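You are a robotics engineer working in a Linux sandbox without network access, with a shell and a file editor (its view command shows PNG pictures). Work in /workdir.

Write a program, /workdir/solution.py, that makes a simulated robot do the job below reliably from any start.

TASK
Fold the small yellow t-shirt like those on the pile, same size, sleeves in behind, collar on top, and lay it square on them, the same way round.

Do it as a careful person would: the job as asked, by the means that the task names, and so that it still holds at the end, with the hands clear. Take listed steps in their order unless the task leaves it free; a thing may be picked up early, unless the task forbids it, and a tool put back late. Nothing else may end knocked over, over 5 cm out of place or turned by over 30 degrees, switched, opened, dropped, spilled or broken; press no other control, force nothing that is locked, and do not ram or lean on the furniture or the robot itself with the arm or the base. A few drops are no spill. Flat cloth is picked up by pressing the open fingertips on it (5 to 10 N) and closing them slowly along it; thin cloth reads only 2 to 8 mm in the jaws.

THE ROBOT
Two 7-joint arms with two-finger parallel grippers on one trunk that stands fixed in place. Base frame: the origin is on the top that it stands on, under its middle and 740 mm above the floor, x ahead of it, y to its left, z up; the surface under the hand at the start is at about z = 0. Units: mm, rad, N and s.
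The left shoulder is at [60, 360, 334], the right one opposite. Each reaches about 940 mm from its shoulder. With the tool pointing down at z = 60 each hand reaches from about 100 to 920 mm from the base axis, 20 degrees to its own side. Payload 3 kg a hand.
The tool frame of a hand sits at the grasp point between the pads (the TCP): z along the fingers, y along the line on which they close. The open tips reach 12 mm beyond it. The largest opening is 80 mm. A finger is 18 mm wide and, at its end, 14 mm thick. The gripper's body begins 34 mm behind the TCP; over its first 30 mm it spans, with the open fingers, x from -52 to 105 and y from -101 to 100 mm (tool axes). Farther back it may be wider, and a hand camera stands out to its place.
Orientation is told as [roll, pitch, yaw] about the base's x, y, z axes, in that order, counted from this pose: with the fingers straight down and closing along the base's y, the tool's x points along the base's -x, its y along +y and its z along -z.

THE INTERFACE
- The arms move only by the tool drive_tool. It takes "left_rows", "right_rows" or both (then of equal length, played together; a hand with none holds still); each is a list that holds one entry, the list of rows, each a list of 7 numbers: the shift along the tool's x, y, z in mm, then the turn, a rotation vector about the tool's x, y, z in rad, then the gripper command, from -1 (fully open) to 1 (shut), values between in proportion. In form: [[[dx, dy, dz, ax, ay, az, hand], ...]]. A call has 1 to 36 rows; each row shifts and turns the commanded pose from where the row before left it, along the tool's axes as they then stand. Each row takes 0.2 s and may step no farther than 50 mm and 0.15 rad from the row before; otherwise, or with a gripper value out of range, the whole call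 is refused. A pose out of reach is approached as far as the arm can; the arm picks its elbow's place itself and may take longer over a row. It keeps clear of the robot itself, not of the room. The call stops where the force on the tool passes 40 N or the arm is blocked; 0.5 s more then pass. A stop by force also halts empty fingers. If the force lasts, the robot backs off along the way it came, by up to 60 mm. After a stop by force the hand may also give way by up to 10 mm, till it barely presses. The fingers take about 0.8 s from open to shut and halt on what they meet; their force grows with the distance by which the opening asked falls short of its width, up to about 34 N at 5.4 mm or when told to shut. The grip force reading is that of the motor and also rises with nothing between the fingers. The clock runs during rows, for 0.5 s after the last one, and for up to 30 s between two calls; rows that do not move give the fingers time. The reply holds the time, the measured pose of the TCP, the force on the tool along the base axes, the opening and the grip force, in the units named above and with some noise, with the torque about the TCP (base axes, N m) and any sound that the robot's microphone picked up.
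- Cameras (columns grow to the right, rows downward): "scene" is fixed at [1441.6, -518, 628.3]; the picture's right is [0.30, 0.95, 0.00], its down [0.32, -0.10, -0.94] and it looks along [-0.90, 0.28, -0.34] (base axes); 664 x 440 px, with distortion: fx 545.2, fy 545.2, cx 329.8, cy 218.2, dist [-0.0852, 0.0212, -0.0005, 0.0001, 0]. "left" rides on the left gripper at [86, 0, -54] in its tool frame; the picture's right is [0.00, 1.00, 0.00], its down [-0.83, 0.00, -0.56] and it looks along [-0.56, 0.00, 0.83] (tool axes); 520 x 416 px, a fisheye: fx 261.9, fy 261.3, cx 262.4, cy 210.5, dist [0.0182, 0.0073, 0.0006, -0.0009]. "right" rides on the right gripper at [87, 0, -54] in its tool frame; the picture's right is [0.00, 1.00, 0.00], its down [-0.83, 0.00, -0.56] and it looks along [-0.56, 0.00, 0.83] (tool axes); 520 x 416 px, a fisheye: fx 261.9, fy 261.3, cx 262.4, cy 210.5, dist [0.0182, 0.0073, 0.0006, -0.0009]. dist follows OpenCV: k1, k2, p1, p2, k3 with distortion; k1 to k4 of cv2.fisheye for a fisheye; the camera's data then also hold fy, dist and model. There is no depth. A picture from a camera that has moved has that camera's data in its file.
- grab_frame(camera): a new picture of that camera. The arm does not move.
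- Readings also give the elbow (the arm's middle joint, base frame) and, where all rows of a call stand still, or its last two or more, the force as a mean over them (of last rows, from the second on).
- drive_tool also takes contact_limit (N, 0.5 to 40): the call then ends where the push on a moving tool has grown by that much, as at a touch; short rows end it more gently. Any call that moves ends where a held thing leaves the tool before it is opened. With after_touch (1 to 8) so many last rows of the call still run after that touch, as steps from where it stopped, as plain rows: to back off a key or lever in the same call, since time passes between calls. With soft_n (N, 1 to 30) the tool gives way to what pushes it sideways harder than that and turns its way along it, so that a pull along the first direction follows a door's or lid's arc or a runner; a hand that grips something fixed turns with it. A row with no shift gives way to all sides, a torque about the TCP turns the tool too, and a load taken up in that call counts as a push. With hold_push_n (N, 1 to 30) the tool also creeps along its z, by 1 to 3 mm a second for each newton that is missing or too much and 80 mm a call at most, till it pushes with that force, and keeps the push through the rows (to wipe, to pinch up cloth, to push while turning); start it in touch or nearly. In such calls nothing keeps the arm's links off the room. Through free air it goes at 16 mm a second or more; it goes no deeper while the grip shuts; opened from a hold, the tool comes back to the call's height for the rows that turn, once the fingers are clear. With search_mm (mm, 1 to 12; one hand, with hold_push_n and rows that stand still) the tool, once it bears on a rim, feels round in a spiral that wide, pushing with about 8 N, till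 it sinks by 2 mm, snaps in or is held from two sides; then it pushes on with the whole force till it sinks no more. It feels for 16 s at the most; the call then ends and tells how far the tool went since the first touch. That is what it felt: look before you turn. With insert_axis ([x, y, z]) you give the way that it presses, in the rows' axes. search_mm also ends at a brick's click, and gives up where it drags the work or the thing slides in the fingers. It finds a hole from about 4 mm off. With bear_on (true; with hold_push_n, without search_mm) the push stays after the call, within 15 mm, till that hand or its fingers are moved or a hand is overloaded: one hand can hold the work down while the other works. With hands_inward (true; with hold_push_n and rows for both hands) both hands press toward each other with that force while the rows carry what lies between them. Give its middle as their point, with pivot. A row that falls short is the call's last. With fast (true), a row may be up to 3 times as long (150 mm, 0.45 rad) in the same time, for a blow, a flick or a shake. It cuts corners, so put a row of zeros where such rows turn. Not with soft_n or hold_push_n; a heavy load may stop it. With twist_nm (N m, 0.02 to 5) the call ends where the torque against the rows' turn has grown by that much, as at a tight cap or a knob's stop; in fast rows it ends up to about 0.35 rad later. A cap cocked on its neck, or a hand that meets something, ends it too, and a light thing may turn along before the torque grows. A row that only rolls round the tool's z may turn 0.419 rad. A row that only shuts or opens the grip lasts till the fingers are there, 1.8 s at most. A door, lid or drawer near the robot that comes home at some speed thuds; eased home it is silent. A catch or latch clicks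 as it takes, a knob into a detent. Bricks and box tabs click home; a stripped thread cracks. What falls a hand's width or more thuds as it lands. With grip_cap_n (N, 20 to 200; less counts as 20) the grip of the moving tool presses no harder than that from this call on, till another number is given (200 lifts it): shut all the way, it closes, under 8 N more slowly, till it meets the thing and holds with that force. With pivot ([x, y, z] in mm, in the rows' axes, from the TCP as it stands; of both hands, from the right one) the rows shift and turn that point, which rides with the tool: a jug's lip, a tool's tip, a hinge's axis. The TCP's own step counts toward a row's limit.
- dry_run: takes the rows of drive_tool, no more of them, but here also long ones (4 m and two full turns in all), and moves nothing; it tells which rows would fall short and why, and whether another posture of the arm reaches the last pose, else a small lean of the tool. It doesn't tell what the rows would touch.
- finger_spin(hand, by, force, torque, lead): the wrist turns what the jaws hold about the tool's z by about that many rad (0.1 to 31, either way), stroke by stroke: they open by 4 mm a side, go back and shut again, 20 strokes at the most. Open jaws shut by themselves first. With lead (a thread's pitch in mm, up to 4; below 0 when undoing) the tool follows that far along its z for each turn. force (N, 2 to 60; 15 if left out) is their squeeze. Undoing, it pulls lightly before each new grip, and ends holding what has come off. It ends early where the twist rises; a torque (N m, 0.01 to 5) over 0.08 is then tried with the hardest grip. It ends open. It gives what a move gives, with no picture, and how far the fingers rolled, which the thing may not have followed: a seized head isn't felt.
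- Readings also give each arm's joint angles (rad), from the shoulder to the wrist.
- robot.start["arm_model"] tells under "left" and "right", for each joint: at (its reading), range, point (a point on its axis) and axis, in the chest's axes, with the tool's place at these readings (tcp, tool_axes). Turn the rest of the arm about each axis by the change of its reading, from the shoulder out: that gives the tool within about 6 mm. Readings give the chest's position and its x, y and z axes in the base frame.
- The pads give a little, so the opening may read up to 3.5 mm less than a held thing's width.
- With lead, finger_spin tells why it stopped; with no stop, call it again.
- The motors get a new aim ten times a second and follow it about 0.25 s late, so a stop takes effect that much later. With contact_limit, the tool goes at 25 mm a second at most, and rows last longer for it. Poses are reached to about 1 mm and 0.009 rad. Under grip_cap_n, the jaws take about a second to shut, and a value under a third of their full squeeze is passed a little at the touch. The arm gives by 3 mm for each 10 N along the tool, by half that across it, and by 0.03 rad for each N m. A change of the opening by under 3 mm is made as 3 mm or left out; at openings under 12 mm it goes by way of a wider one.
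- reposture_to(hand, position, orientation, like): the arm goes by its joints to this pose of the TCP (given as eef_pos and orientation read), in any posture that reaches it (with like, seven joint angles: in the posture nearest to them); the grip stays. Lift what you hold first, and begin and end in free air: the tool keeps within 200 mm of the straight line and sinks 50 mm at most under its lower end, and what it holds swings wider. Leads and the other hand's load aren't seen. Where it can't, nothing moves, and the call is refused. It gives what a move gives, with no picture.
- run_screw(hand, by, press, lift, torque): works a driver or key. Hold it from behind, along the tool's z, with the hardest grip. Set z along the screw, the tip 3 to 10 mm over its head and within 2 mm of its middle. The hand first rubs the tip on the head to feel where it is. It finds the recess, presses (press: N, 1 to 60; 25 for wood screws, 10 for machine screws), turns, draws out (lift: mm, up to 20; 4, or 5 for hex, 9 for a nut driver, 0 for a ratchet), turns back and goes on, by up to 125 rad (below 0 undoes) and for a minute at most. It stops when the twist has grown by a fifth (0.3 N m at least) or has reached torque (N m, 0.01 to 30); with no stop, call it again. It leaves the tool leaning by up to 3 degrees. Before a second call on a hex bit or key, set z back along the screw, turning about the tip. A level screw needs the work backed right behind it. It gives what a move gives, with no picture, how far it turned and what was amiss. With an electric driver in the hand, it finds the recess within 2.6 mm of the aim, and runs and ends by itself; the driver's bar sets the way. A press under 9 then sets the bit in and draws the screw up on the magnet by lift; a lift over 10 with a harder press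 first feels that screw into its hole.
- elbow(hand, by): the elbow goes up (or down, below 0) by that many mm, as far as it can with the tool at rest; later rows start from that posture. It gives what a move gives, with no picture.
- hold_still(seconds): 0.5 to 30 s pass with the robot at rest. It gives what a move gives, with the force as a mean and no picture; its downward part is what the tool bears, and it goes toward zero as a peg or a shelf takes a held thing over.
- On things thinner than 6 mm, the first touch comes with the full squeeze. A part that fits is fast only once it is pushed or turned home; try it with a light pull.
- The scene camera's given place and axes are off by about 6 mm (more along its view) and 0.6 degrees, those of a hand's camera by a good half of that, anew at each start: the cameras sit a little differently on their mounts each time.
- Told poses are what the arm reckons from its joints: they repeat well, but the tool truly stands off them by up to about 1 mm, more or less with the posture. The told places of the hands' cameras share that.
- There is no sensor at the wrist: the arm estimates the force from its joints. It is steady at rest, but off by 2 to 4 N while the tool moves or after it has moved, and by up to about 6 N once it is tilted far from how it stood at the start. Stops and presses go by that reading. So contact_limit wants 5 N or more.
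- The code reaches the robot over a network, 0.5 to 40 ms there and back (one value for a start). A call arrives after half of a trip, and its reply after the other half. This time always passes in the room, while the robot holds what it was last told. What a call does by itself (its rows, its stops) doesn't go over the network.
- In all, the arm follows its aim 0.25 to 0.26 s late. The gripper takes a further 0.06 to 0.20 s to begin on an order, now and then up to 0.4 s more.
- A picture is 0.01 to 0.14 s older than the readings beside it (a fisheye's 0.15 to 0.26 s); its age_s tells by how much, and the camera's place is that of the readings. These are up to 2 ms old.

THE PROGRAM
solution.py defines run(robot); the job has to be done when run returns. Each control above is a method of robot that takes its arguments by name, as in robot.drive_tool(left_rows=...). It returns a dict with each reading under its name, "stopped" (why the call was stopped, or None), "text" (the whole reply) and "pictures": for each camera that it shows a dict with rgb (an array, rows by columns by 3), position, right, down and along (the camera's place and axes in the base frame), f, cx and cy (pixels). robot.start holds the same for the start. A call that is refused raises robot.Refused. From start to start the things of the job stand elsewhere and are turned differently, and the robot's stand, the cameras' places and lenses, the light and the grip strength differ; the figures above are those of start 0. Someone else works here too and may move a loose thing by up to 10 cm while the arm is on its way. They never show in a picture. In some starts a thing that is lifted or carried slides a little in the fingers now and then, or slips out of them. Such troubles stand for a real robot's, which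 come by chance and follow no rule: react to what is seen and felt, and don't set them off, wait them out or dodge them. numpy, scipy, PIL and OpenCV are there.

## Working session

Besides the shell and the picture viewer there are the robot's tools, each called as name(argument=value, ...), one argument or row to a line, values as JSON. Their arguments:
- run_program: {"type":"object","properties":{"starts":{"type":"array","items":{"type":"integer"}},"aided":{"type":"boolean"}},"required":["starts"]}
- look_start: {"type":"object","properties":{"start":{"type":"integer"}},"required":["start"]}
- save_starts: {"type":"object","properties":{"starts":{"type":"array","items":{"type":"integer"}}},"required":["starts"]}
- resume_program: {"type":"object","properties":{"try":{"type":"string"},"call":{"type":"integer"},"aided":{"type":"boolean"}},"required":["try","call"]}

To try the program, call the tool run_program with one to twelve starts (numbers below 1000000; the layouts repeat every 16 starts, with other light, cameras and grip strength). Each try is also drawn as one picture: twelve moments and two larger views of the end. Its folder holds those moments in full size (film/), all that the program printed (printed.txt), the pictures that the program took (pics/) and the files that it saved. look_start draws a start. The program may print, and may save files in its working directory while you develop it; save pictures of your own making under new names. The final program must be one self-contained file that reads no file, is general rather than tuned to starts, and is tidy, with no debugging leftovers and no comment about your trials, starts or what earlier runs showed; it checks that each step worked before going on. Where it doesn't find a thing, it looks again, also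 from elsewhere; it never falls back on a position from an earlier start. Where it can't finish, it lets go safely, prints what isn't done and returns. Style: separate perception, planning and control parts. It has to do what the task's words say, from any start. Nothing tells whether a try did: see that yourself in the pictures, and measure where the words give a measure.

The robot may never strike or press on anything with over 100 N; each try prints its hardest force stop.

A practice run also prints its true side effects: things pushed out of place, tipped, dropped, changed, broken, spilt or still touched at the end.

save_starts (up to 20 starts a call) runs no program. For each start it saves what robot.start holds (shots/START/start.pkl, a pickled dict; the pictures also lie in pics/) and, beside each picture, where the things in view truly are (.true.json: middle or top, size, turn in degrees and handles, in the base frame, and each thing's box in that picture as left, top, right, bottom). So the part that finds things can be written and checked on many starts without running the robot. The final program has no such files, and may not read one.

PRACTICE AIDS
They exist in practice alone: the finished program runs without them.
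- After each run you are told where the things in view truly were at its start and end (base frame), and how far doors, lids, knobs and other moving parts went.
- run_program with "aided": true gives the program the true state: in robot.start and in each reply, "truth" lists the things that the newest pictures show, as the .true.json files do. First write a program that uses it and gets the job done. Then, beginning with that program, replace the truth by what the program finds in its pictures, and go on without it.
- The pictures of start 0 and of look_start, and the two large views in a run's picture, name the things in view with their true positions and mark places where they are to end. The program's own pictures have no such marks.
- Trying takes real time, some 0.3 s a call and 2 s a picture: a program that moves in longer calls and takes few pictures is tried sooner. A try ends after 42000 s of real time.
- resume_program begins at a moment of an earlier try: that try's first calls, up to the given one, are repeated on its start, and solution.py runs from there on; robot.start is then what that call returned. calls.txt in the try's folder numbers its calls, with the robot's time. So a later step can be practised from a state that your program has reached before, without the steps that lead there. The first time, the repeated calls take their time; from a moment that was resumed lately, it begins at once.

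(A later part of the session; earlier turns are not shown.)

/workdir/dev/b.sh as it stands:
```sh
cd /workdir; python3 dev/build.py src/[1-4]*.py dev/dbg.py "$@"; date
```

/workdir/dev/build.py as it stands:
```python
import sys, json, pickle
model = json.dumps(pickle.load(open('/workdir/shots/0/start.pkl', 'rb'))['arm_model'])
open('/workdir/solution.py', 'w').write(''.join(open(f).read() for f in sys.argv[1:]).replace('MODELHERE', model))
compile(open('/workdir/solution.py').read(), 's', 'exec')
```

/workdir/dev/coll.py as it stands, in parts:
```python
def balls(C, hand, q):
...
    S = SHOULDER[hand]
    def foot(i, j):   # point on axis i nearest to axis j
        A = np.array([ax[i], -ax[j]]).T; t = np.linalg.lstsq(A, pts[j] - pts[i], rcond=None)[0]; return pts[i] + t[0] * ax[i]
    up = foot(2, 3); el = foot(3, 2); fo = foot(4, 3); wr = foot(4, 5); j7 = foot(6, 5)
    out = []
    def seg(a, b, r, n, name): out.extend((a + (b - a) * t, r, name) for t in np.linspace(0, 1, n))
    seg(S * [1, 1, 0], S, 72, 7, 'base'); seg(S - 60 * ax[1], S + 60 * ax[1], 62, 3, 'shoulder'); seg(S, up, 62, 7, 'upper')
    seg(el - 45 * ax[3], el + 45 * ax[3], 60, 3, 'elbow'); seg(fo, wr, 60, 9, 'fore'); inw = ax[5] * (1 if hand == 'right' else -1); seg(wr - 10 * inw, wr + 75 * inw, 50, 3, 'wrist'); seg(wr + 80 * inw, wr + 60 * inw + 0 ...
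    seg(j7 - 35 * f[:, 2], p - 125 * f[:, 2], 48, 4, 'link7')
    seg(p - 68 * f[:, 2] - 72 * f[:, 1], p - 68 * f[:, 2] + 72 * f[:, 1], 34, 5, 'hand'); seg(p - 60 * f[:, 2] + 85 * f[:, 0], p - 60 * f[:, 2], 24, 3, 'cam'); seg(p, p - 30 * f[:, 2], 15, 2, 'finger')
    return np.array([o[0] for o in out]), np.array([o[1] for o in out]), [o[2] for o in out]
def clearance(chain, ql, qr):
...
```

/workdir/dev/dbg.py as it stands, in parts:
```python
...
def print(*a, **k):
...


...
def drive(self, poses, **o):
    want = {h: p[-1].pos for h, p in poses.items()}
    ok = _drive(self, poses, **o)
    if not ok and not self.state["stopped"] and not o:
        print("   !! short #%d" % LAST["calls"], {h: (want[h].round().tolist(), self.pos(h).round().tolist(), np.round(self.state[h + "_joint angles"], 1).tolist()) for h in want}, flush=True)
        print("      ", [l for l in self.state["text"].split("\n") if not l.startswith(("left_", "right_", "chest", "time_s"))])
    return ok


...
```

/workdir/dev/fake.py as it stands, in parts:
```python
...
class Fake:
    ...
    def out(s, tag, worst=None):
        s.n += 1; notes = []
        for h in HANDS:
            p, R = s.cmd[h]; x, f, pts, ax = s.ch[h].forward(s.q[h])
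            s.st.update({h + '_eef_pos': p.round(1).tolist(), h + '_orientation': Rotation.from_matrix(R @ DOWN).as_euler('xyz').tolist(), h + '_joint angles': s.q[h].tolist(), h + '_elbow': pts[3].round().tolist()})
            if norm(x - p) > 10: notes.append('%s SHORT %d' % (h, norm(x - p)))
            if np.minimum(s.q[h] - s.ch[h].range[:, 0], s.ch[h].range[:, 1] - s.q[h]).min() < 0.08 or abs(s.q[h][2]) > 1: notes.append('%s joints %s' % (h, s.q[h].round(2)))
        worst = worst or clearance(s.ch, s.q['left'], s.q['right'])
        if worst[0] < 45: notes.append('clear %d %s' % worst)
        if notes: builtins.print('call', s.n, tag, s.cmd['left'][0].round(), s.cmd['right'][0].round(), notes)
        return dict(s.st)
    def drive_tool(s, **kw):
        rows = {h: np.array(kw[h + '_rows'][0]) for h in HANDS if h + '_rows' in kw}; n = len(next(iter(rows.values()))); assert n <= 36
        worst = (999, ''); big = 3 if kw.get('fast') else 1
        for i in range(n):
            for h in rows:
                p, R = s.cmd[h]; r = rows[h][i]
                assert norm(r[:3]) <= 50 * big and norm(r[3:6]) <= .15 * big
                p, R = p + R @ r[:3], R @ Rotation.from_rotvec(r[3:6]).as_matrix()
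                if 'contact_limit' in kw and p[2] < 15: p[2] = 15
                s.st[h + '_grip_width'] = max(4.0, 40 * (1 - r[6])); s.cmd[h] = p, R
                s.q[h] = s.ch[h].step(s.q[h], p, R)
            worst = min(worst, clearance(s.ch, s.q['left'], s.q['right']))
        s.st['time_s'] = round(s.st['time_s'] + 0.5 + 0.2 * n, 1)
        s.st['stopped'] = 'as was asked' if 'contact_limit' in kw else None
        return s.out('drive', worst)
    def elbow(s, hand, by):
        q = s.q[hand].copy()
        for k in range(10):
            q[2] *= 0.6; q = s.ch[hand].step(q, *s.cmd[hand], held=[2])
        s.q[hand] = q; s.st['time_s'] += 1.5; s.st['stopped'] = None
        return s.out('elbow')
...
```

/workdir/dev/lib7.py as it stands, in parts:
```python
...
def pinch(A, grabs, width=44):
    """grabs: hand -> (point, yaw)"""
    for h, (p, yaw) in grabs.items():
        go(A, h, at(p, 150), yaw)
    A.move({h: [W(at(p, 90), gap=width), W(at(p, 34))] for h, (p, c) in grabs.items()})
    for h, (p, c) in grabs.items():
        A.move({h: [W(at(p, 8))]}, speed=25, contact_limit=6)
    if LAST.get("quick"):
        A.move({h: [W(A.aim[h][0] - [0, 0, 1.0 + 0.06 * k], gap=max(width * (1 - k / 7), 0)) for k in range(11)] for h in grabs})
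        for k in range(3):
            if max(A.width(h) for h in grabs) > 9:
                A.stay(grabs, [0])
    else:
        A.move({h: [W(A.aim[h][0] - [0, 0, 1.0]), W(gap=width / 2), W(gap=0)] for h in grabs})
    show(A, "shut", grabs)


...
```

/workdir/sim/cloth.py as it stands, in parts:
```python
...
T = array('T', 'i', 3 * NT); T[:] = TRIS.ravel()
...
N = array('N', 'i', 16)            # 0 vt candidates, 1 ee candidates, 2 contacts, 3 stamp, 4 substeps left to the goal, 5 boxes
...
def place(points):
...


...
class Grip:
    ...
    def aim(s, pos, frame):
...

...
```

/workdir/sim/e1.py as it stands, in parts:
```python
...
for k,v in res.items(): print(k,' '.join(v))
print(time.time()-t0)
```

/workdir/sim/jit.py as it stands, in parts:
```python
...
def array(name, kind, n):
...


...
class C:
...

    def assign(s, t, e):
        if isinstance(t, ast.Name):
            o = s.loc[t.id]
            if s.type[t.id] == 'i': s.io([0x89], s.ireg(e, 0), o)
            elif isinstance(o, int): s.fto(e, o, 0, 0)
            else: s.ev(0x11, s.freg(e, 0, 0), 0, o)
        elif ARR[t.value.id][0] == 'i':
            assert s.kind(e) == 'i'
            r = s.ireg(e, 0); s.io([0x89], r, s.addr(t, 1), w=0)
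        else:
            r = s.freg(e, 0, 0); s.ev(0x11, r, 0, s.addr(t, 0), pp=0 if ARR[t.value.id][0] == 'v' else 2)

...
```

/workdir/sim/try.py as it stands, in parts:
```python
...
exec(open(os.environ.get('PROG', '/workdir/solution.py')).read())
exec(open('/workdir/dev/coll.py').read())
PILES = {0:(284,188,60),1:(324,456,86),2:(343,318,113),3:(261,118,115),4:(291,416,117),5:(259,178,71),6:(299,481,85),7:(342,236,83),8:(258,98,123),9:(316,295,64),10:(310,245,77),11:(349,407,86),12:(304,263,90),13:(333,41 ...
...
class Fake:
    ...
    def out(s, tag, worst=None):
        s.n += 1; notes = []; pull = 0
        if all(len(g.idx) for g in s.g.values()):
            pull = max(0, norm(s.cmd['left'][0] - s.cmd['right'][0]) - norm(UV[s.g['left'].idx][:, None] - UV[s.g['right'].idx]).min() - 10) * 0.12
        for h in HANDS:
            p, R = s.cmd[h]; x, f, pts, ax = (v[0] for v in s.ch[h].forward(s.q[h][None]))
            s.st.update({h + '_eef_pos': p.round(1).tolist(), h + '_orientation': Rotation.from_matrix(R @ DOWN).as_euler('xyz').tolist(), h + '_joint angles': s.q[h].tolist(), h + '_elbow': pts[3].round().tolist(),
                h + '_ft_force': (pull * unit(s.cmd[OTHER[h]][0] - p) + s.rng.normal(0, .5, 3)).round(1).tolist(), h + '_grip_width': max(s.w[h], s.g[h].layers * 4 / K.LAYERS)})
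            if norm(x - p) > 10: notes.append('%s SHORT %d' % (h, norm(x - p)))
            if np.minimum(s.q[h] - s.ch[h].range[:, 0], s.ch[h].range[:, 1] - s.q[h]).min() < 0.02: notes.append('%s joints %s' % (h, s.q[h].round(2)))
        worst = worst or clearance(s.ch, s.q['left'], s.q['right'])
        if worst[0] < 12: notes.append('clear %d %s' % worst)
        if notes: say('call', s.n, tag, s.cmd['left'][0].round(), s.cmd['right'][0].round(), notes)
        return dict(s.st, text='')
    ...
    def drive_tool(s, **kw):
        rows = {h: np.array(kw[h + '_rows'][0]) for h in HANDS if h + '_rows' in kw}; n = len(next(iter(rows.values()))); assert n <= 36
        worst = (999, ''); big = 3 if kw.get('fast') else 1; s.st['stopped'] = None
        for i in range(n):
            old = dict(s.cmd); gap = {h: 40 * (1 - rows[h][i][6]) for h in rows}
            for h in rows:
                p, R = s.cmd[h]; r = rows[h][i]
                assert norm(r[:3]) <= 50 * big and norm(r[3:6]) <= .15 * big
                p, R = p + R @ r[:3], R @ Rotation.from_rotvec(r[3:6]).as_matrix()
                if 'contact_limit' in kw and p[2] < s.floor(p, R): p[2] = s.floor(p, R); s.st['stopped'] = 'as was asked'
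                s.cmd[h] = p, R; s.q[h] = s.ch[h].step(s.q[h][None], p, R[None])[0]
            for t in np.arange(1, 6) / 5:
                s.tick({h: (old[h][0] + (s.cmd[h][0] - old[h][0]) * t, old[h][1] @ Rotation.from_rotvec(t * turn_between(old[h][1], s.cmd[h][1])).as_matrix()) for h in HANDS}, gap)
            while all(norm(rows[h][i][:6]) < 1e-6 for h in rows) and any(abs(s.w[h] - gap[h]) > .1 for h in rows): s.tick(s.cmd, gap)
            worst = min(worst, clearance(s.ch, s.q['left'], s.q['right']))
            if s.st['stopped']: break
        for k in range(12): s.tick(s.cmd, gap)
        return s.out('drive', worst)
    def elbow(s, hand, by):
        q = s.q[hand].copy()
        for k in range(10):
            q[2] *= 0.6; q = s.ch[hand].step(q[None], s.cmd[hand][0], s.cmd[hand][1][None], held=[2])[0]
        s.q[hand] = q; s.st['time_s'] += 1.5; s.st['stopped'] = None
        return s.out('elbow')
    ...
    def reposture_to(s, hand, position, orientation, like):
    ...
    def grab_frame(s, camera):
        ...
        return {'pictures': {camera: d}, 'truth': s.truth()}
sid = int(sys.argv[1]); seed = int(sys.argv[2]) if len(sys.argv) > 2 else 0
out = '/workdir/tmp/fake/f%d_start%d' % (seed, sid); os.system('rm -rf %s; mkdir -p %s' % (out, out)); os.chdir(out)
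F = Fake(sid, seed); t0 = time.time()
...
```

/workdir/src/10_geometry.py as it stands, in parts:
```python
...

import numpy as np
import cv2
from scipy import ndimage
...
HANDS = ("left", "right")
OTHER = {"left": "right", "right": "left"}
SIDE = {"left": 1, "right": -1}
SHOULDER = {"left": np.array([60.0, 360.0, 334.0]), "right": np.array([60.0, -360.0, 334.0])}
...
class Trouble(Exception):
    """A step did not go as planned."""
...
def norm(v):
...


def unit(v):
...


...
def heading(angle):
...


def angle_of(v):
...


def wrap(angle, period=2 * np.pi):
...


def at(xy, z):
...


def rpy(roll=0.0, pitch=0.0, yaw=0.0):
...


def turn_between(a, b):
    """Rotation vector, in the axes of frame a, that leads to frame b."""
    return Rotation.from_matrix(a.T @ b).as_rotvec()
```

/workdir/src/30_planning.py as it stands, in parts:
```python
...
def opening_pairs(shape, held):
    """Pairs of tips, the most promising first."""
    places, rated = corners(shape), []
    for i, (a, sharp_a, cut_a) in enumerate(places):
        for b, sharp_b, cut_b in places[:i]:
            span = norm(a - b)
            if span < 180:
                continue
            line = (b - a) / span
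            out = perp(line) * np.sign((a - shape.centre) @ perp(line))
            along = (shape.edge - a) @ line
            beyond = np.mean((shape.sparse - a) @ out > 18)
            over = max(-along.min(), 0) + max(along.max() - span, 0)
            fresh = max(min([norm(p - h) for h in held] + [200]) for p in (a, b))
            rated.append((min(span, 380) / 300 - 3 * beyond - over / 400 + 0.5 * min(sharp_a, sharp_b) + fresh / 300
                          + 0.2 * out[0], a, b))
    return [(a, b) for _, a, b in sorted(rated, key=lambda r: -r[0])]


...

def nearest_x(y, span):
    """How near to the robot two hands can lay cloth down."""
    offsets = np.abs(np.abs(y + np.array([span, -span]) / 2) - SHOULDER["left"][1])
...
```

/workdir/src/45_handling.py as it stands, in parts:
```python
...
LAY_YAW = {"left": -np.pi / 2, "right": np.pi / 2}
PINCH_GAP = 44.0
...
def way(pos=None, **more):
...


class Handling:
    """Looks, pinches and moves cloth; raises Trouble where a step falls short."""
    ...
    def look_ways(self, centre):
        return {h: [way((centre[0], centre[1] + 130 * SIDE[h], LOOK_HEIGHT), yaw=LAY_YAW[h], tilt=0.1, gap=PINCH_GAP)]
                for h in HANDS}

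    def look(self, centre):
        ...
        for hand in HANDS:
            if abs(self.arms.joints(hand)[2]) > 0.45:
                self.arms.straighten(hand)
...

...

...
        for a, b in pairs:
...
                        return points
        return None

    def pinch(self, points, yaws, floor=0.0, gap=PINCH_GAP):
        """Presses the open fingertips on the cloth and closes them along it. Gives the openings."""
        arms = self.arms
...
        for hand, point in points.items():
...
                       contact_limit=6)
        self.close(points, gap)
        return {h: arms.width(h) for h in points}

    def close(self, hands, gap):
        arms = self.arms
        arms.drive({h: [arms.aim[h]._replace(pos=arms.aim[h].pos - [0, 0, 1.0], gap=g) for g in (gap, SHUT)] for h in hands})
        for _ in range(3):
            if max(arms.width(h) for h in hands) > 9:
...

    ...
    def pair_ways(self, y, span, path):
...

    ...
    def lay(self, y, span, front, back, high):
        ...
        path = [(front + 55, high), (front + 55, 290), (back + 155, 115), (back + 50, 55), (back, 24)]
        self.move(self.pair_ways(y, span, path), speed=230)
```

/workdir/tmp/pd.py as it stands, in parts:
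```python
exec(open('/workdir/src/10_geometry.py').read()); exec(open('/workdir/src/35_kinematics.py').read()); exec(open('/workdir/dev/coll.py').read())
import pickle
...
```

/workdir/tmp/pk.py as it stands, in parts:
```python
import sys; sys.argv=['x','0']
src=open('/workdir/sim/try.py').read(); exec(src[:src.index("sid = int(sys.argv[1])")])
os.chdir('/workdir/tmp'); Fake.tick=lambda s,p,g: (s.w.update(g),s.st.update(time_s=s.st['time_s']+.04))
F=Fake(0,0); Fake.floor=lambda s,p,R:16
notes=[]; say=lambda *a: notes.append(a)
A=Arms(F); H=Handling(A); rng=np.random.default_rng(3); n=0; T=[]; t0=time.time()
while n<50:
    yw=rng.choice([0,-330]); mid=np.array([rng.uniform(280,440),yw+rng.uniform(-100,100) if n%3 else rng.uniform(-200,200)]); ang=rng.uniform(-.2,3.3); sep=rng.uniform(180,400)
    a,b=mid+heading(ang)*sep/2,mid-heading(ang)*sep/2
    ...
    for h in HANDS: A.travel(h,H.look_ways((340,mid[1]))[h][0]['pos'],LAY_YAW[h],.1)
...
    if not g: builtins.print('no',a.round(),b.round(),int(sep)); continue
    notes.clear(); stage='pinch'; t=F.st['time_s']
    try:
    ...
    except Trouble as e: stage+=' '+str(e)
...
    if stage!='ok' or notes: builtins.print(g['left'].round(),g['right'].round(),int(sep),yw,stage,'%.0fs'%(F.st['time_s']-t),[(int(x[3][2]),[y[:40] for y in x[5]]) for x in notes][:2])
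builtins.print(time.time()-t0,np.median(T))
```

```bash
cd /workdir; ls src dev/e13.py sim/try.py; pgrep -fa learn.py; wc -l tmp/learn_?.txt
cat > src/35_kinematics.py <<'E'


# ---------------------------------------------------------------- planning: arm postures

MAST = np.array([-15.0, 0.0])
HAND_BODY = np.array([[x, y, z] for x in (-32, 32) for y in (-101, 101) for z in (-38, -95)]
                     + [[108, 0, -40], [-54, 0, -34]], float)
HAND_BALLS = np.array([[0, -72, -68], [0, 0, -68], [0, 72, -68], [85, 0, -60], [0, 0, -140], [0, 0, -225]], float)
FOREARM_BALLS = ((0, 0), (0, 75), (0.3, 45), (0.6, 10), (1, 0))     # share of the way to the elbow, sideways bulge
BALL_RADII = np.array([34, 45, 34, 24, 48, 50, 52, 52, 56, 62, 72], float)
LEAN_STEP, YAW_STEP, MAX_STEP = 0.09, 0.115, 49.0
LEAN_STEPS = np.array([(0, 0)] + [r * heading(k * np.pi / 4) for r in (0.03, LEAN_STEP) for k in range(8)])

Posture = namedtuple("Posture", "pos yaw lean frame gap joints balls")


def pair_yaws(left, right):
    """Yaws that close the fingers across the line between two points, with both cameras on the outside."""
    angle = np.pi / 2 + wrap(angle_of(left - right) - np.pi / 2)
    return {"left": angle - np.pi, "right": angle}


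def middle_yaw(hand, xy):
    return angle_of(np.asarray(xy[:2]) - SHOULDER[hand][:2]) - 0.6 * SIDE[hand]


def hand_yaw(hand, xy, closing):
    """Of the two yaws that close the fingers along a line, the one nearer the middle of the wrist's range."""
    middle = middle_yaw(hand, xy)
    return middle + wrap(angle_of(closing) - np.pi / 2 - middle, np.pi)


class Chain:
    """One arm's kinematics, to foresee its postures. The methods work on many postures at once."""

    def __init__(self, hand, model, chest):
        self.hand = hand
        self.rest = np.array(model["at"])
        self.points = np.array(model["point"]) + chest
        self.axes = unit(model["axis"])
        self.tcp = np.array(model["tcp"]) + chest
        self.frame = Rotation.from_matrix(np.array(model["tool_axes"]).T).as_matrix()
        self.range = np.array(model["range"])

    def forward(self, joints):
        steps = Rotation.from_rotvec(((joints - self.rest)[..., None] * self.axes).reshape(-1, 3)).as_matrix()
        steps = steps.reshape(-1, 7, 3, 3)
        turn, shift, points, axes = np.tile(np.eye(3), (len(joints), 1, 1)), 0.0, [], []
        for i in range(7):
            points.append(turn @ self.points[i] + shift)
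            axes.append(turn @ self.axes[i])
            turn = turn @ steps[:, i]
            shift = points[i] - turn @ self.points[i]
        return turn @ self.tcp + shift, turn @ self.frame, np.stack(points, 1), np.stack(axes, 1)

    def step(self, joints, pos, frames, shares=(0.5, 1.0, 1.0), held=()):
        """Joint angles for poses near by, with the least joint motion."""
        for share in shares:
            p, f, points, axes = self.forward(joints)
            jac = np.concatenate([np.cross(axes, p[:, None] - points) / 1000, axes], 2)
            jac[:, held] = 0
            turn = Rotation.from_matrix(frames @ f.transpose(0, 2, 1)).as_rotvec()
            error = share * np.concatenate([(pos - p) / 1000, turn], 1)[..., None]
            change = jac @ np.linalg.solve(jac.transpose(0, 2, 1) @ jac + 1e-4 * np.eye(6), error)
            joints = np.clip(joints + change[..., 0], self.range[:, 0], self.range[:, 1])
        return joints

    def upright(self, pos, frame, yaw):
        """Joint angles for a pose, with the elbow in the upright plane through the shoulder."""
        side = -SIDE[self.hand]
        bearing = angle_of((pos - 200 * frame[:, 2] - SHOULDER[self.hand])[:2])
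        seed = np.array([[side * bearing, -0.1, 0, 2.1, 0, 1.2, side * (bearing - yaw)]])
        return self.step(seed, pos, frame[None], shares=[0.2] * 6 + [0.5] * 6 + [1.0] * 3, held=[2])[0]

    def body(self, joints):
        """The TCP, the corners of the hand, and balls that cover hand, wrist, forearm and elbow."""
        pos, frames, points, axes = self.forward(joints)
        wrist, elbow, bulge = points[:, 5], points[:, 3], -SIDE[self.hand] * axes[:, 5]
        forearm = np.stack([wrist + (elbow - wrist) * share + bulge * out for share, out in FOREARM_BALLS], 1)
        corners, balls = (pos[:, None] + local @ frames.transpose(0, 2, 1) for local in (HAND_BODY, HAND_BALLS))
        return pos, corners, np.concatenate([balls, forearm], 1)

    def strains(self, joints, pos, other):
        """The arm's balls, and how near it comes to each of its limits: 0 is easy, 1 is too near."""
        tcp, corners, balls = self.body(joints)
        gaps = norm(balls[:, :, None] - other.balls) - BALL_RADII[:, None] - BALL_RADII
        gaps[:, :5, :5] += 18
        posts = [(norm(balls[:, :count, :2] - post) - BALL_RADII[:count]).min(1) - radius for post, radius, count in
                 ((SHOULDER[self.hand][:2], 68, 6), (SHOULDER[OTHER[self.hand]][:2], 92, 9), (MAST, 25, 10))]
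        margin = np.minimum(joints - self.range[:, 0], self.range[:, 1] - joints).min(1)
        return balls, np.maximum(np.column_stack([
            (65 - gaps.min((1, 2))) / 50, (45 - np.min(posts, 0)) / 40, (24 - corners[..., 2].min(1)) / 18,
            (0.2 - margin) / 0.19, (1.0 - joints[:, 3]) / 0.55, (-60 - balls[:, -1, 0]) / 80, (norm(tcp - pos) - 5) / 8,
            (np.abs(joints[:, 2]) - 0.5) / 1.0, (np.abs(joints[:, 4]) - 0.5) / 1.3]), 0)

    def advance(self, now, pos, yaw, gap, tilt, level, other):
        """The posture one row on, with the lean that suits the arm best, and its greatest strain."""
        wish = np.array([0.0, tilt]) - now.lean
        steps = np.vstack([LEAN_STEPS, wish * min(1, LEAN_STEP / max(norm(wish), 1e-9))])
        frames = rpy(yaw=yaw) @ Rotation.from_rotvec(np.column_stack([now.lean + steps, 0 * steps[:, 0]])).as_matrix()
        joints = self.step(np.tile(now.joints, (len(steps), 1)), pos, frames)
        balls, strains = self.strains(joints, pos, other)
        roll = 1 + 200 * level * np.exp(-(max(pos[2] - 40, 0) / 70) ** 2)
        best = np.argmin((steps - wish) ** 2 @ [roll, 1] + 0.3 * (steps ** 2).sum(1) + 3 * (strains ** 2).sum(1))
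        return Posture(pos, yaw, now.lean + steps[best], frames[best], gap, joints[best], balls[best]), strains[best].max()


def plan_rows(chains, start, ways, speed, level):
    """Postures, row by row, through waypoints; and the greatest strain on the way.
    ways holds for each hand the same number of dicts of pos, yaw, gap and tilt; what is left out stays."""
    now, rows, worst, leaning = dict(start), {h: [] for h in ways}, 0.0, False
    for count, points in enumerate(zip(*ways.values()), 1):
        points = dict(zip(ways, points))
        begin = {h: np.r_[now[h].pos, now[h].yaw] for h in ways}
        shift = {h: np.r_[w.get("pos", now[h].pos), w.get("yaw", now[h].yaw)] - begin[h] for h, w in points.items()}
        step = min(0.2 * min(w.get("speed", speed) for w in points.values()), MAX_STEP)
        needed = np.ceil(max(max(norm(s[:3]) / step, abs(s[3]) / YAW_STEP, 1) for s in shift.values()) - 1e-6)
        done, extra = 0.0, 8 if level and count == len(next(iter(ways.values()))) else 0
        while done < needed or (leaning and extra):
            extra -= done >= needed
            done, leaning = min(done + (0.5 if leaning else 1), needed), False
            for hand, w in points.items():
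                pose, before = begin[hand] + shift[hand] * done / needed, now[hand]
                now[hand], strain = chains[hand].advance(before, pose[:3], pose[3], w.get("gap", before.gap),
                                                         w.get("tilt", 0.0), level, now[OTHER[hand]])
                rows[hand].append(now[hand])
                worst = max(worst, strain)
                leaning |= norm(now[hand].lean - before.lean) > 0.08 and (strain > 0.35 or level and pose[2] < 60)
    return rows, max(worst, *(level * abs(now[h].lean[0]) / 0.08 for h in ways))
E
cat > src/40_control.py <<'E'


# ---------------------------------------------------------------- control: the arms

MAX_ROWS = 36
SHUT = 0.0


class Arms:
    """Moves the hands through waypoints in the base frame."""

    def __init__(self, robot):
        self.robot = robot
        self.state = dict(robot.start)
        chest = np.array(self.state["chest position"])
        self.chains = {h: Chain(h, robot.start["arm_model"][h], chest) for h in HANDS}
        self.aim = {}
        for hand in HANDS:
            self.take_reading(hand, SHUT if self.state[hand + "_grasp_force"] > 10 else self.width(hand))

    def pos(self, hand):
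        return np.array(self.state[hand + "_eef_pos"], float)

    def width(self, hand):
        return self.state[hand + "_grip_width"]

    def force(self, hand):
        return np.array(self.state[hand + "_ft_force"], float)

    def joints(self, hand):
        return np.array(self.state[hand + "_joint angles"], float)

    def picture(self, camera):
        return self.robot.grab_frame(camera=camera)["pictures"][camera]

    def take_reading(self, hand, gap):
        """Goes on from where the hand truly is."""
        frame = rpy(*self.state[hand + "_orientation"])
        near = self.aim[hand].yaw if hand in self.aim else middle_yaw(hand, self.pos(hand))
        yaw = near + wrap(np.arctan2(frame[1, 0] + frame[0, 1], frame[0, 0] - frame[1, 1]) + np.pi - near)
        self.aim[hand] = Posture(self.pos(hand), yaw, turn_between(rpy(yaw=yaw), frame)[:2], frame, gap, None, None)

    def postures(self):
        return {h: self.aim[h]._replace(joints=self.joints(h), balls=self.chains[h].body(self.joints(h)[None])[2][0])
                for h in HANDS}

    def plan(self, ways, speed=240.0, level=0, start=None):
        return plan_rows(self.chains, start or self.postures(), ways, speed, level)

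    def move(self, ways, speed=240.0, level=0, most=1.0, **options):
        """Plays a way unless it strains an arm. With level, both fingertips end at the same height."""
        rows, strain = self.plan(ways, speed, level)
        if strain > most:
            raise Trouble("the arms cannot follow the way safely")
        count = len(next(iter(rows.values())))
        return all(self.drive({h: r[k:k + MAX_ROWS] for h, r in rows.items()}, **options)
                   for k in range(0, count, MAX_ROWS))

    def drive(self, postures, **options):
        rows = {}
        for hand, sequence in postures.items():
            listed = []
            for posture in sequence:
                last, self.aim[hand] = self.aim[hand], posture
                row = (*(last.frame.T @ (posture.pos - last.pos)), *turn_between(last.frame, posture.frame),
                       np.clip(1 - posture.gap / 40, -1, 1))
                listed.append([float(v) for v in row])
            rows[hand + "_rows"] = [listed]
        self.state.update(self.robot.drive_tool(**rows, **options))
        arrived = not self.state["stopped"]
        for hand in postures:
            short = norm(self.aim[hand].pos - self.pos(hand)) > 8
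            if short or self.state["stopped"]:
                self.take_reading(hand, self.aim[hand].gap)
            arrived &= not short
        return arrived

    def grip(self, hands, gap):
        return self.drive({h: [self.aim[h]._replace(gap=gap)] for h in hands})

    def travel(self, hand, pos, yaw, tilt=0.0):
        """Goes through free air by the joints, into the posture with the elbow on top."""
        pos, frame = np.asarray(pos, float), rpy(0, tilt, yaw)
        like = self.chains[hand].upright(pos, frame, yaw)
        try:
            self.state.update(self.robot.reposture_to(
                hand=hand, position=pos.tolist(), orientation=[0.0, tilt, float(wrap(yaw))], like=like.tolist()))
        except self.robot.Refused:
            return False
        self.aim[hand] = self.aim[hand]._replace(yaw=yaw)
        self.take_reading(hand, self.aim[hand].gap)
        return norm(self.pos(hand) - pos) < 10

    def straighten(self, hand):
        """Brings the elbow back on top while the hand keeps its place."""
        self.state.update(self.robot.elbow(hand=hand, by=250))
E
python3 - <<'E'
s=open('src/10_geometry.py').read()
s=s.replace("import numpy as np\n","from collections import namedtuple\n\nimport numpy as np\n")
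a=s.index('def turn_about'); b=s.index('def turn_between'); s=s[:a]+s[b:]
open('src/10_geometry.py','w').write(s)
s=open('src/45_handling.py').read()
s=s.replace("pitch=0.1, gap=PINCH_GAP)","tilt=0.1, gap=PINCH_GAP)").replace("yaw=yaws[h], pitch=0.0, gap=gap)","yaw=yaws[h], gap=gap)")
s=s.replace('self.arms.state[hand + "_joint angles"][2]','self.arms.joints(hand)[2]')
s=s.replace('''        self.move({h: [way(at(p, floor + 130), yaw=yaws[h], gap=gap), way(at(p, floor + 42))]
                   for h, p in points.items()}, level=1)
        for hand, point in points.items():
            arms.move({hand: [way(at(point, floor + 8))]}, speed=25, level=1, contact_limit=6)
''','''        self.move(self.approach(points, yaws, floor, gap), level=1)
        for hand, point in points.items():
            arms.drive({hand: [arms.aim[hand]._replace(pos=at(point, floor + z)) for z in range(37, 6, -5)]},
                       contact_limit=6)
''')
s=s.replace('''    def pinch(self''','''    def approach(self, points, yaws, floor=0.0, gap=PINCH_GAP):
        return {h: [way(at(p, floor + 130), yaw=yaws[h], gap=gap), way(at(p, floor + 42))] for h, p in points.items()}

    def within_reach(self, pairs):
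        """The first pair of points that the two hands can pinch and lift, as a point for each hand."""
        for a, b in pairs:
            for left, right in sorted(((a, b), (b, a)), key=lambda pair: pair[1][1] - pair[0][1]):
                if (left - right)[1] > -0.2 * norm(left - right):
                    points = {"left": left, "right": right}
                    ways = self.approach(points, pair_yaws(left, right))
                    if self.arms.plan({h: ways[h] + [way(at(points[h], 24))] for h in HANDS}, level=1)[1] < 0.8:
                        return points
        return None

    def pinch(self''')
s=s.replace("(arms.aim[h][0] - [0, 0, 1.0], arms.aim[h][1], g) for g in (gap, SHUT)]","arms.aim[h]._replace(pos=arms.aim[h].pos - [0, 0, 1.0], gap=g) for g in (gap, SHUT)]")
s=s.replace("arms.stay(hands, [SHUT])","arms.grip(hands, SHUT)").replace("aim[h][0]","aim[h].pos")
open('src/45_handling.py','w').write(s)
s=open('src/30_planning.py').read()
a=s.index('def assign'); b=s.index('def nearest_x'); s=s[:a]+s[b:]
s=s.replace("span < 125","span < 180").replace("95 if abs(y) > 150 else 65","95")
open('src/30_planning.py','w').write(s)
s=open('dev/coll.py').read()
s=s.replace("p, f, pts, ax = C.forward(np.array(q))","p, f, pts, ax = (v[0] for v in C.forward(np.array(q)[None]))")
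open('dev/coll.py','w').write(s)
s=open('sim/try.py').read()
s=s.replace("x, f, pts, ax = s.ch[h].forward(s.q[h])","x, f, pts, ax = (v[0] for v in s.ch[h].forward(s.q[h][None]))")
s=s.replace("s.q[h] = s.ch[h].step(s.q[h], p, R)","s.q[h] = s.ch[h].step(s.q[h][None], p, R[None])[0]")
s=s.replace("q = s.ch[hand].step(q, *s.cmd[hand], held=[2])","q = s.ch[hand].step(q[None], s.cmd[hand][0], s.cmd[hand][1][None], held=[2])[0]")
s=s.replace(".min() < 0.05: notes",".min() < 0.02: notes").replace("if worst[0] < 20:","if worst[0] < 12:")
open('sim/try.py','w').write(s)
s=open('dev/dbg.py').read()
s=s.replace("want = {h: p[-1][0] for","want = {h: p[-1].pos for")
open('dev/dbg.py','w').write(s)
s=open('tmp/pk.py').read()
s=s.replace("    g=assign([(a,b)],most=3); n+=1\n    if not g: builtins.print('no',a.round(),b.round(),int(sep)); continue\n","")
s=s.replace("    notes.clear();","    g=H.within_reach([(a,b)]); n+=1\n    if not g: builtins.print('no',a.round(),b.round(),int(sep)); continue\n    notes.clear();")
s=s.replace("'%.2f'%pair_cost(**g),","").replace("rng.uniform(125,380)","rng.uniform(180,400)").replace("n<70","n<50").replace("s.w.update(g)","(s.w.update(g),s.st.update(time_s=s.st['time_s']+.04))")
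s=s.replace("    if stage!='ok' or notes:","    T.append(F.st['time_s']-t)\n    if stage!='ok' or notes:").replace("n=0; t0","n=0; T=[]; t0").replace("print(time.time()-t0)","print(time.time()-t0,np.median(T))")
open('tmp/pk.py','w').write(s)
E
bash dev/b.sh dev/e13.py; LAYERS=1 python3 tmp/pk.py 2>&1 | cut -c1-190
```

```text
dev/e13.py
sim/try.py

src:
10_geometry.py
20_vision.py
22_table.py
25_pattern.py
30_planning.py
35_kinematics.py
40_control.py
45_handling.py
  48 tmp/learn_a.txt
  13 tmp/learn_b.txt
  61 total
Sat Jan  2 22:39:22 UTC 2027
[291. 217.] [344.  24.] 200 -330 lay the arms cannot follow the way safely 11s []
no [ 204. -438.] [ 449. -422.] 245
[291. 293.] [369.  20.] 283 -330 lay the arms cannot follow the way safely 11s []
[ 281. -305.] [ 433. -496.] 244 -330 lay the arms cannot follow the way safely 10s []
[381. 171.] [ 267. -122.] 314 -330 lay the arms cannot follow the way safely 10s []
[ 452. -331.] [ 361. -507.] 198 -330 lay the arms cannot follow the way safely 10s []
no [ 213. -353.] [ 409. -422.] 207
[ 249. -244.] [ 464. -402.] 266 -330 lay the arms cannot follow the way safely 10s []
[390. 282.] [291.  45.] 256 -330 lay the arms cannot follow the way safely 11s []
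[ 306. -256.] [ 363. -499.] 249 -330 lay the arms cannot follow the way safely 10s []
Traceback (most recent call last):
  File "/workdir/tmp/pk.py", line 16, in <module>
    H.pinch(g,pair_yaws(**g)); stage='lift'; H.lift(yw,sep,(430,480)); stage='lay'; H.lay(yw,sep,497,nearest_x(yw,sep),440); H.let_go(HANDS,H.look_ways((340,yw))); stage='ok'
    ~~~~~~~^^^^^^^^^^^^^^^^^^
  File "<string>", line 644, in pinch
  File "<string>", line 610, in move
  File "<string>", line 548, in move
  File "<string>", line 548, in <genexpr>
  File "<string>", line 746, in drive
  File "<string>", line 561, in drive
  File "<string>", line 66, in drive_tool
AssertionError
```

```bash
cd /workdir; python3 - <<'E'
s=open('src/35_kinematics.py').read()
s=s.replace('''        best = np.argmin((steps - wish) ** 2 @ [roll, 1] + 0.3 * (steps ** 2).sum(1) + 3 * (strains ** 2).sum(1))
''','''        cost = (steps - wish) ** 2 @ [roll, 1] + 0.3 * (steps ** 2).sum(1) + 3 * (strains ** 2).sum(1)
        best = np.argmin(cost + 1e6 * (Rotation.from_matrix(now.frame.T @ frames).magnitude() > MAX_TURN))
''').replace("LEAN_STEP, YAW_STEP, MAX_STEP = 0.09, 0.115, 49.0","MAX_STEP, MAX_TURN, YAW_STEP, LEAN_STEP = 49.0, 0.148, 0.115, 0.09")
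open('src/35_kinematics.py','w').write(s)
E
cat > tmp/pl.py <<'E'
import sys; sys.argv=['x','0']
src=open('/workdir/sim/try.py').read(); exec(src[:src.index("sid = int(sys.argv[1])")])
os.chdir('/workdir/tmp'); Fake.tick=lambda s,p,g: None
F=Fake(0,0); A=Arms(F); H=Handling(A); N='gap post table limit stretch wall miss q3 q5'.split()
for yw in (-330,0):
  for span in (200,280,370,450):
    for h in HANDS: A.travel(h,(430,yw+SIDE[h]*span/2,440),LAY_YAW[h])
    back=nearest_x(yw,span); path=[(552,440),(552,290),(back+155,115),(back+50,55),(back,24)]
    rows,s=A.plan(H.pair_ways(yw,span,path)); out=[]
    for h in HANDS:
        S=np.array([A.chains[h].strains(r.joints[None],r.pos,o)[1][0] for r,o in zip(rows[h],rows[OTHER[h]])]); i,k=np.unravel_index(S.argmax(),S.shape)
        out.append('%s %s %.2f row %d lean %s'%(h[0],N[k],S.max(),i,rows[h][-1].lean.round(2)))
    builtins.print(yw,span,int(back),len(rows[h]),*out,rows['right'][-1].joints.round(2),'%d %s'%min(clearance(A.chains,a.joints,b.joints) for a,b in zip(*rows.values())))
E
bash dev/b.sh dev/e13.py; LAYERS=1 python3 tmp/pl.py 2>&1 | cut -c1-190
```

```text
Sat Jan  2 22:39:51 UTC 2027
-330 200 231 20 l gap 0.17 row 19 lean [-0.06 -0.14] r limit 1.05 row 19 lean [-0.44  0.  ] [-0.25  0.14 -0.11  3.04 -0.36  0.4  -1.57] 47 Lpole
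-330 280 208 19 l stretch 0.05 row 2 lean [0. 0.] r limit 1.05 row 18 lean [-0.45 -0.03] [-0.46  0.14 -0.14  3.04 -0.55  0.41 -1.62] 47 Rown
-330 370 160 21 l post 0.02 row 18 lean [0.12 0.  ] r limit 0.70 row 20 lean [-0.32 -0.44] [-0.67  0.18 -0.27  2.97  0.09  0.54 -2.6 ] 57 Lpole
-330 450 155 19 l post 0.06 row 18 lean [0.15 0.06] r limit 0.47 row 18 lean [-0.29 -0.38] [-0.78  0.19 -0.27  2.93 -0.02  0.51 -2.6 ] 49 Lpole
0 200 155 19 l gap 0.32 row 18 lean [0.29 0.11] r limit 0.39 row 18 lean [-0.22  0.13] [ 0.9   0.21  0.3   2.91  0.39  0.24 -0.76] 49 Llink7-Rlink7
0 280 155 19 l limit 0.47 row 18 lean [0.28 0.28] r limit 0.47 row 18 lean [-0.28  0.28] [ 0.82  0.19  0.28  2.93  0.17  0.41 -0.64] 53 Llink7-Rlink7
0 370 155 20 l table 0.56 row 19 lean [0.29 0.47] r table 0.56 row 19 lean [-0.29  0.47] [ 0.74  0.2   0.27  2.92 -0.09  0.58 -0.46] 57 Llink7-Rlink7
0 450 186 19 l limit 0.66 row 18 lean [0.29 0.47] r limit 0.66 row 18 lean [-0.29  0.47] [ 0.58  0.19  0.22  2.96 -0.28  0.56 -0.48] 75 Rown
```

```bash
cd /workdir; python3 - <<'E'
s=open('src/35_kinematics.py').read()
s=s.replace("(0.5 if leaning else 1)","(1 / 3 if leaning else 1)").replace("(0.2 - margin) / 0.19","(0.25 - margin) / 0.24").replace("strain > 0.35 or","strain > 0.4 or")
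open('src/35_kinematics.py','w').write(s)
s=open('src/45_handling.py').read()
s=s.replace('''        self.move(self.pair_ways(y, span, path), speed=230)''','''        ways = self.pair_ways(y, span, path)
        for point in ways["left"][-2:]:
            point["speed"] = 150
        self.move(ways)''')
open('src/45_handling.py','w').write(s)
E
bash dev/b.sh dev/e13.py; LAYERS=1 python3 tmp/pk.py 2>&1 | cut -c1-190
```

```text
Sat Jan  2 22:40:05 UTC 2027
no [ 204. -438.] [ 449. -422.] 245
[291. 293.] [369.  20.] 283 -330 lay the arms cannot follow the way safely 11s []
[ 281. -305.] [ 433. -496.] 244 -330 lay the arms cannot follow the way safely 10s []
[381. 171.] [ 267. -122.] 314 -330 lay the arms cannot follow the way safely 10s []
[ 452. -331.] [ 361. -507.] 198 -330 lay the arms cannot follow the way safely 10s []
no [ 213. -353.] [ 409. -422.] 207
[ 249. -244.] [ 464. -402.] 266 -330 lay the arms cannot follow the way safely 10s []
[390. 282.] [291.  45.] 256 -330 lay the arms cannot follow the way safely 11s []
[ 306. -256.] [ 363. -499.] 249 -330 lay the arms cannot follow the way safely 10s []
[410. -52.] [ 228. -231.] 254 -330 lay the arms cannot follow the way safely 11s []
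no [ 212. -316.] [ 420. -329.] 207
[ 301. -211.] [ 434. -424.] 251 -330 lay the arms cannot follow the way safely 10s []
[387. 207.] [370.  22.] 185 -330 lay the arms cannot follow the way safely 10s []
[219. 140.] [ 393. -150.] 338 -330 lay the arms cannot follow the way safely 10s []
[ 447. -196.] [ 373. -490.] 303 -330 lay the arms cannot follow the way safely 9s []
[295. 222.] [ 378. -101.] 333 -330 lay the arms cannot follow the way safely 11s []
[ 276. -255.] [ 369. -526.] 286 -330 lay the arms cannot follow the way safely 10s []
[412. 321.] [404.   7.] 314 -330 lay the arms cannot follow the way safely 11s []
no [289. 196.] [434.  67.] 194
[ 366. -169.] [ 398. -397.] 230 -330 lay the arms cannot follow the way safely 9s []
no [363. -63.] [ 271. -298.] 252
no [ 251. -340.] [ 457. -349.] 206
[190. 110.] [ 371. -152.] 318 -330 lay the arms cannot follow the way safely 10s []
[457. -56.] [ 207. -245.] 313 -330 lay the arms cannot follow the way safely 11s []
[ 272. -242.] [ 424. -365.] 195 -330 ok 18s [(24, ['right joints [-0.37  0.15 -0.03  3.02  0'])]
[ 449. -228.] [ 418. -466.] 239 -330 lay the arms cannot follow the way safely 9s []
no [ 382. -208.] [ 247. -364.] 206
[469. 194.] [292.   1.] 261 -330 lay the arms cannot follow the way safely 10s []
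21.587413549423218 17.35999999998421
```

```bash
cd /workdir; python3 - <<'E'
s=open('src/35_kinematics.py').read()
s=s.replace("joints = np.clip(joints + change[..., 0], self.range[:, 0], self.range[:, 1])","joints = joints + change[..., 0]")
s=s.replace("return self.step(seed, pos, frame[None], shares=[0.2] * 6 + [0.5] * 6 + [1.0] * 3, held=[2])[0]","joints = self.step(seed, pos, frame[None], shares=[0.2] * 6 + [0.5] * 6 + [1.0] * 3, held=[2])[0]\n        return np.clip(joints, *self.range.T)")
open('src/35_kinematics.py','w').write(s)
E
bash dev/b.sh dev/e13.py; LAYERS=1 python3 tmp/pl.py 2>&1 | cut -c1-190 | head -4; cat >> tmp/pl.py <<'E'
yw,span=-330,260
for h in HANDS: A.travel(h,(430,yw+SIDE[h]*span/2,440),LAY_YAW[h])
back=nearest_x(yw,span); path=[(552,440),(552,290),(back+155,115),(back+50,55),(back,24)]
rows,s=A.plan(H.pair_ways(yw,span,path))
for r,o in list(zip(rows['right'],rows['left']))[-12:]: builtins.print(r.pos.round(),r.lean.round(2),r.joints.round(2),A.chains['right'].strains(r.joints[None],r.pos,o)[1][0].round(1))
E
LAYERS=1 python3 tmp/pl.py | tail -12
```

```text
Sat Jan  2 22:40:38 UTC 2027
-330 200 231 19 l gap 0.13 row 18 lean [-0.01 -0.16] r limit 1.04 row 18 lean [-0.45  0.  ] [-0.26  0.14 -0.1   3.04 -0.36  0.41 -1.57] 47 Rown
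-330 280 208 21 l stretch 0.05 row 2 lean [0. 0.] r limit 1.10 row 20 lean [-0.42  0.  ] [-0.45  0.14 -0.17  3.05 -0.64  0.37 -1.55] 36 Rown
-330 370 160 20 l post 0.12 row 19 lean [0.09 0.  ] r limit 0.76 row 19 lean [-0.32 -0.45] [-0.66  0.18 -0.28  2.97  0.11  0.55 -2.62] 56 Lpole
-330 450 155 19 l post 0.06 row 18 lean [0.15 0.06] r limit 0.56 row 18 lean [-0.26 -0.41] [-0.81  0.19 -0.25  2.92  0.04  0.51 -2.68] 49 Lpole
[ 461. -460.  202.] [0. 0.] [-0.26 -0.18  0.02  2.66  0.01  0.67 -1.82] [0. 0. 0. 0. 0. 0. 0. 0. 0.]
[ 431. -460.  173.] [0. 0.] [-0.27 -0.19  0.01  2.77  0.    0.57 -1.84] [0. 0. 0. 0. 0. 0. 0. 0. 0.]
[ 401. -460.  144.] [-0.09  0.  ] [-0.29 -0.15  0.01  2.81 -0.04  0.57 -1.81] [0.  0.  0.  0.1 0.  0.  0.  0.  0. ]
[ 371. -460.  115.] [-0.18  0.  ] [-0.31 -0.1   0.01  2.84 -0.1   0.57 -1.78] [0.  0.  0.  0.2 0.  0.  0.  0.  0. ]
[ 336. -460.   95.] [-0.27  0.  ] [-0.33 -0.07  0.01  2.89 -0.15  0.59 -1.76] [0.  0.  0.  0.4 0.  0.  0.  0.  0. ]
[ 324. -460.   88.] [-0.36  0.  ] [-0.33 -0.03  0.01  2.86 -0.18  0.66 -1.73] [0.  0.  0.  0.3 0.  0.  0.  0.  0. ]
[ 289. -460.   68.] [-0.45  0.  ] [-0.35  0.02 -0.    2.89 -0.25  0.67 -1.7 ] [0.  0.  0.  0.4 0.  0.  0.  0.  0. ]
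[ 277. -460.   62.] [-0.54  0.  ] [-0.35  0.07 -0.    2.86 -0.27  0.74 -1.68] [0.  0.  0.  0.3 0.  0.  0.  0.  0. ]
[ 266. -460.   55.] [-0.63  0.  ] [-0.34  0.13 -0.    2.83 -0.28  0.8  -1.66] [0.  0.  0.  0.2 0.  0.  0.  0.  0. ]
[ 241. -460.   40.] [-0.54  0.  ] [-0.37  0.12 -0.05  2.94 -0.36  0.61 -1.64] [0.  0.  0.2 0.7 0.  0.  0.  0.  0. ]
[ 232. -460.   34.] [-0.51  0.  ] [-0.38  0.12 -0.07  2.98 -0.41  0.55 -1.62] [0.  0.  0.3 0.8 0.  0.  0.  0.  0. ]
[ 216. -460.   24.] [-0.42  0.  ] [-0.41  0.14 -0.15  3.05 -0.57  0.37 -1.55] [0.  0.  0.4 1.1 0.  0.  0.  0.  0.1]
```

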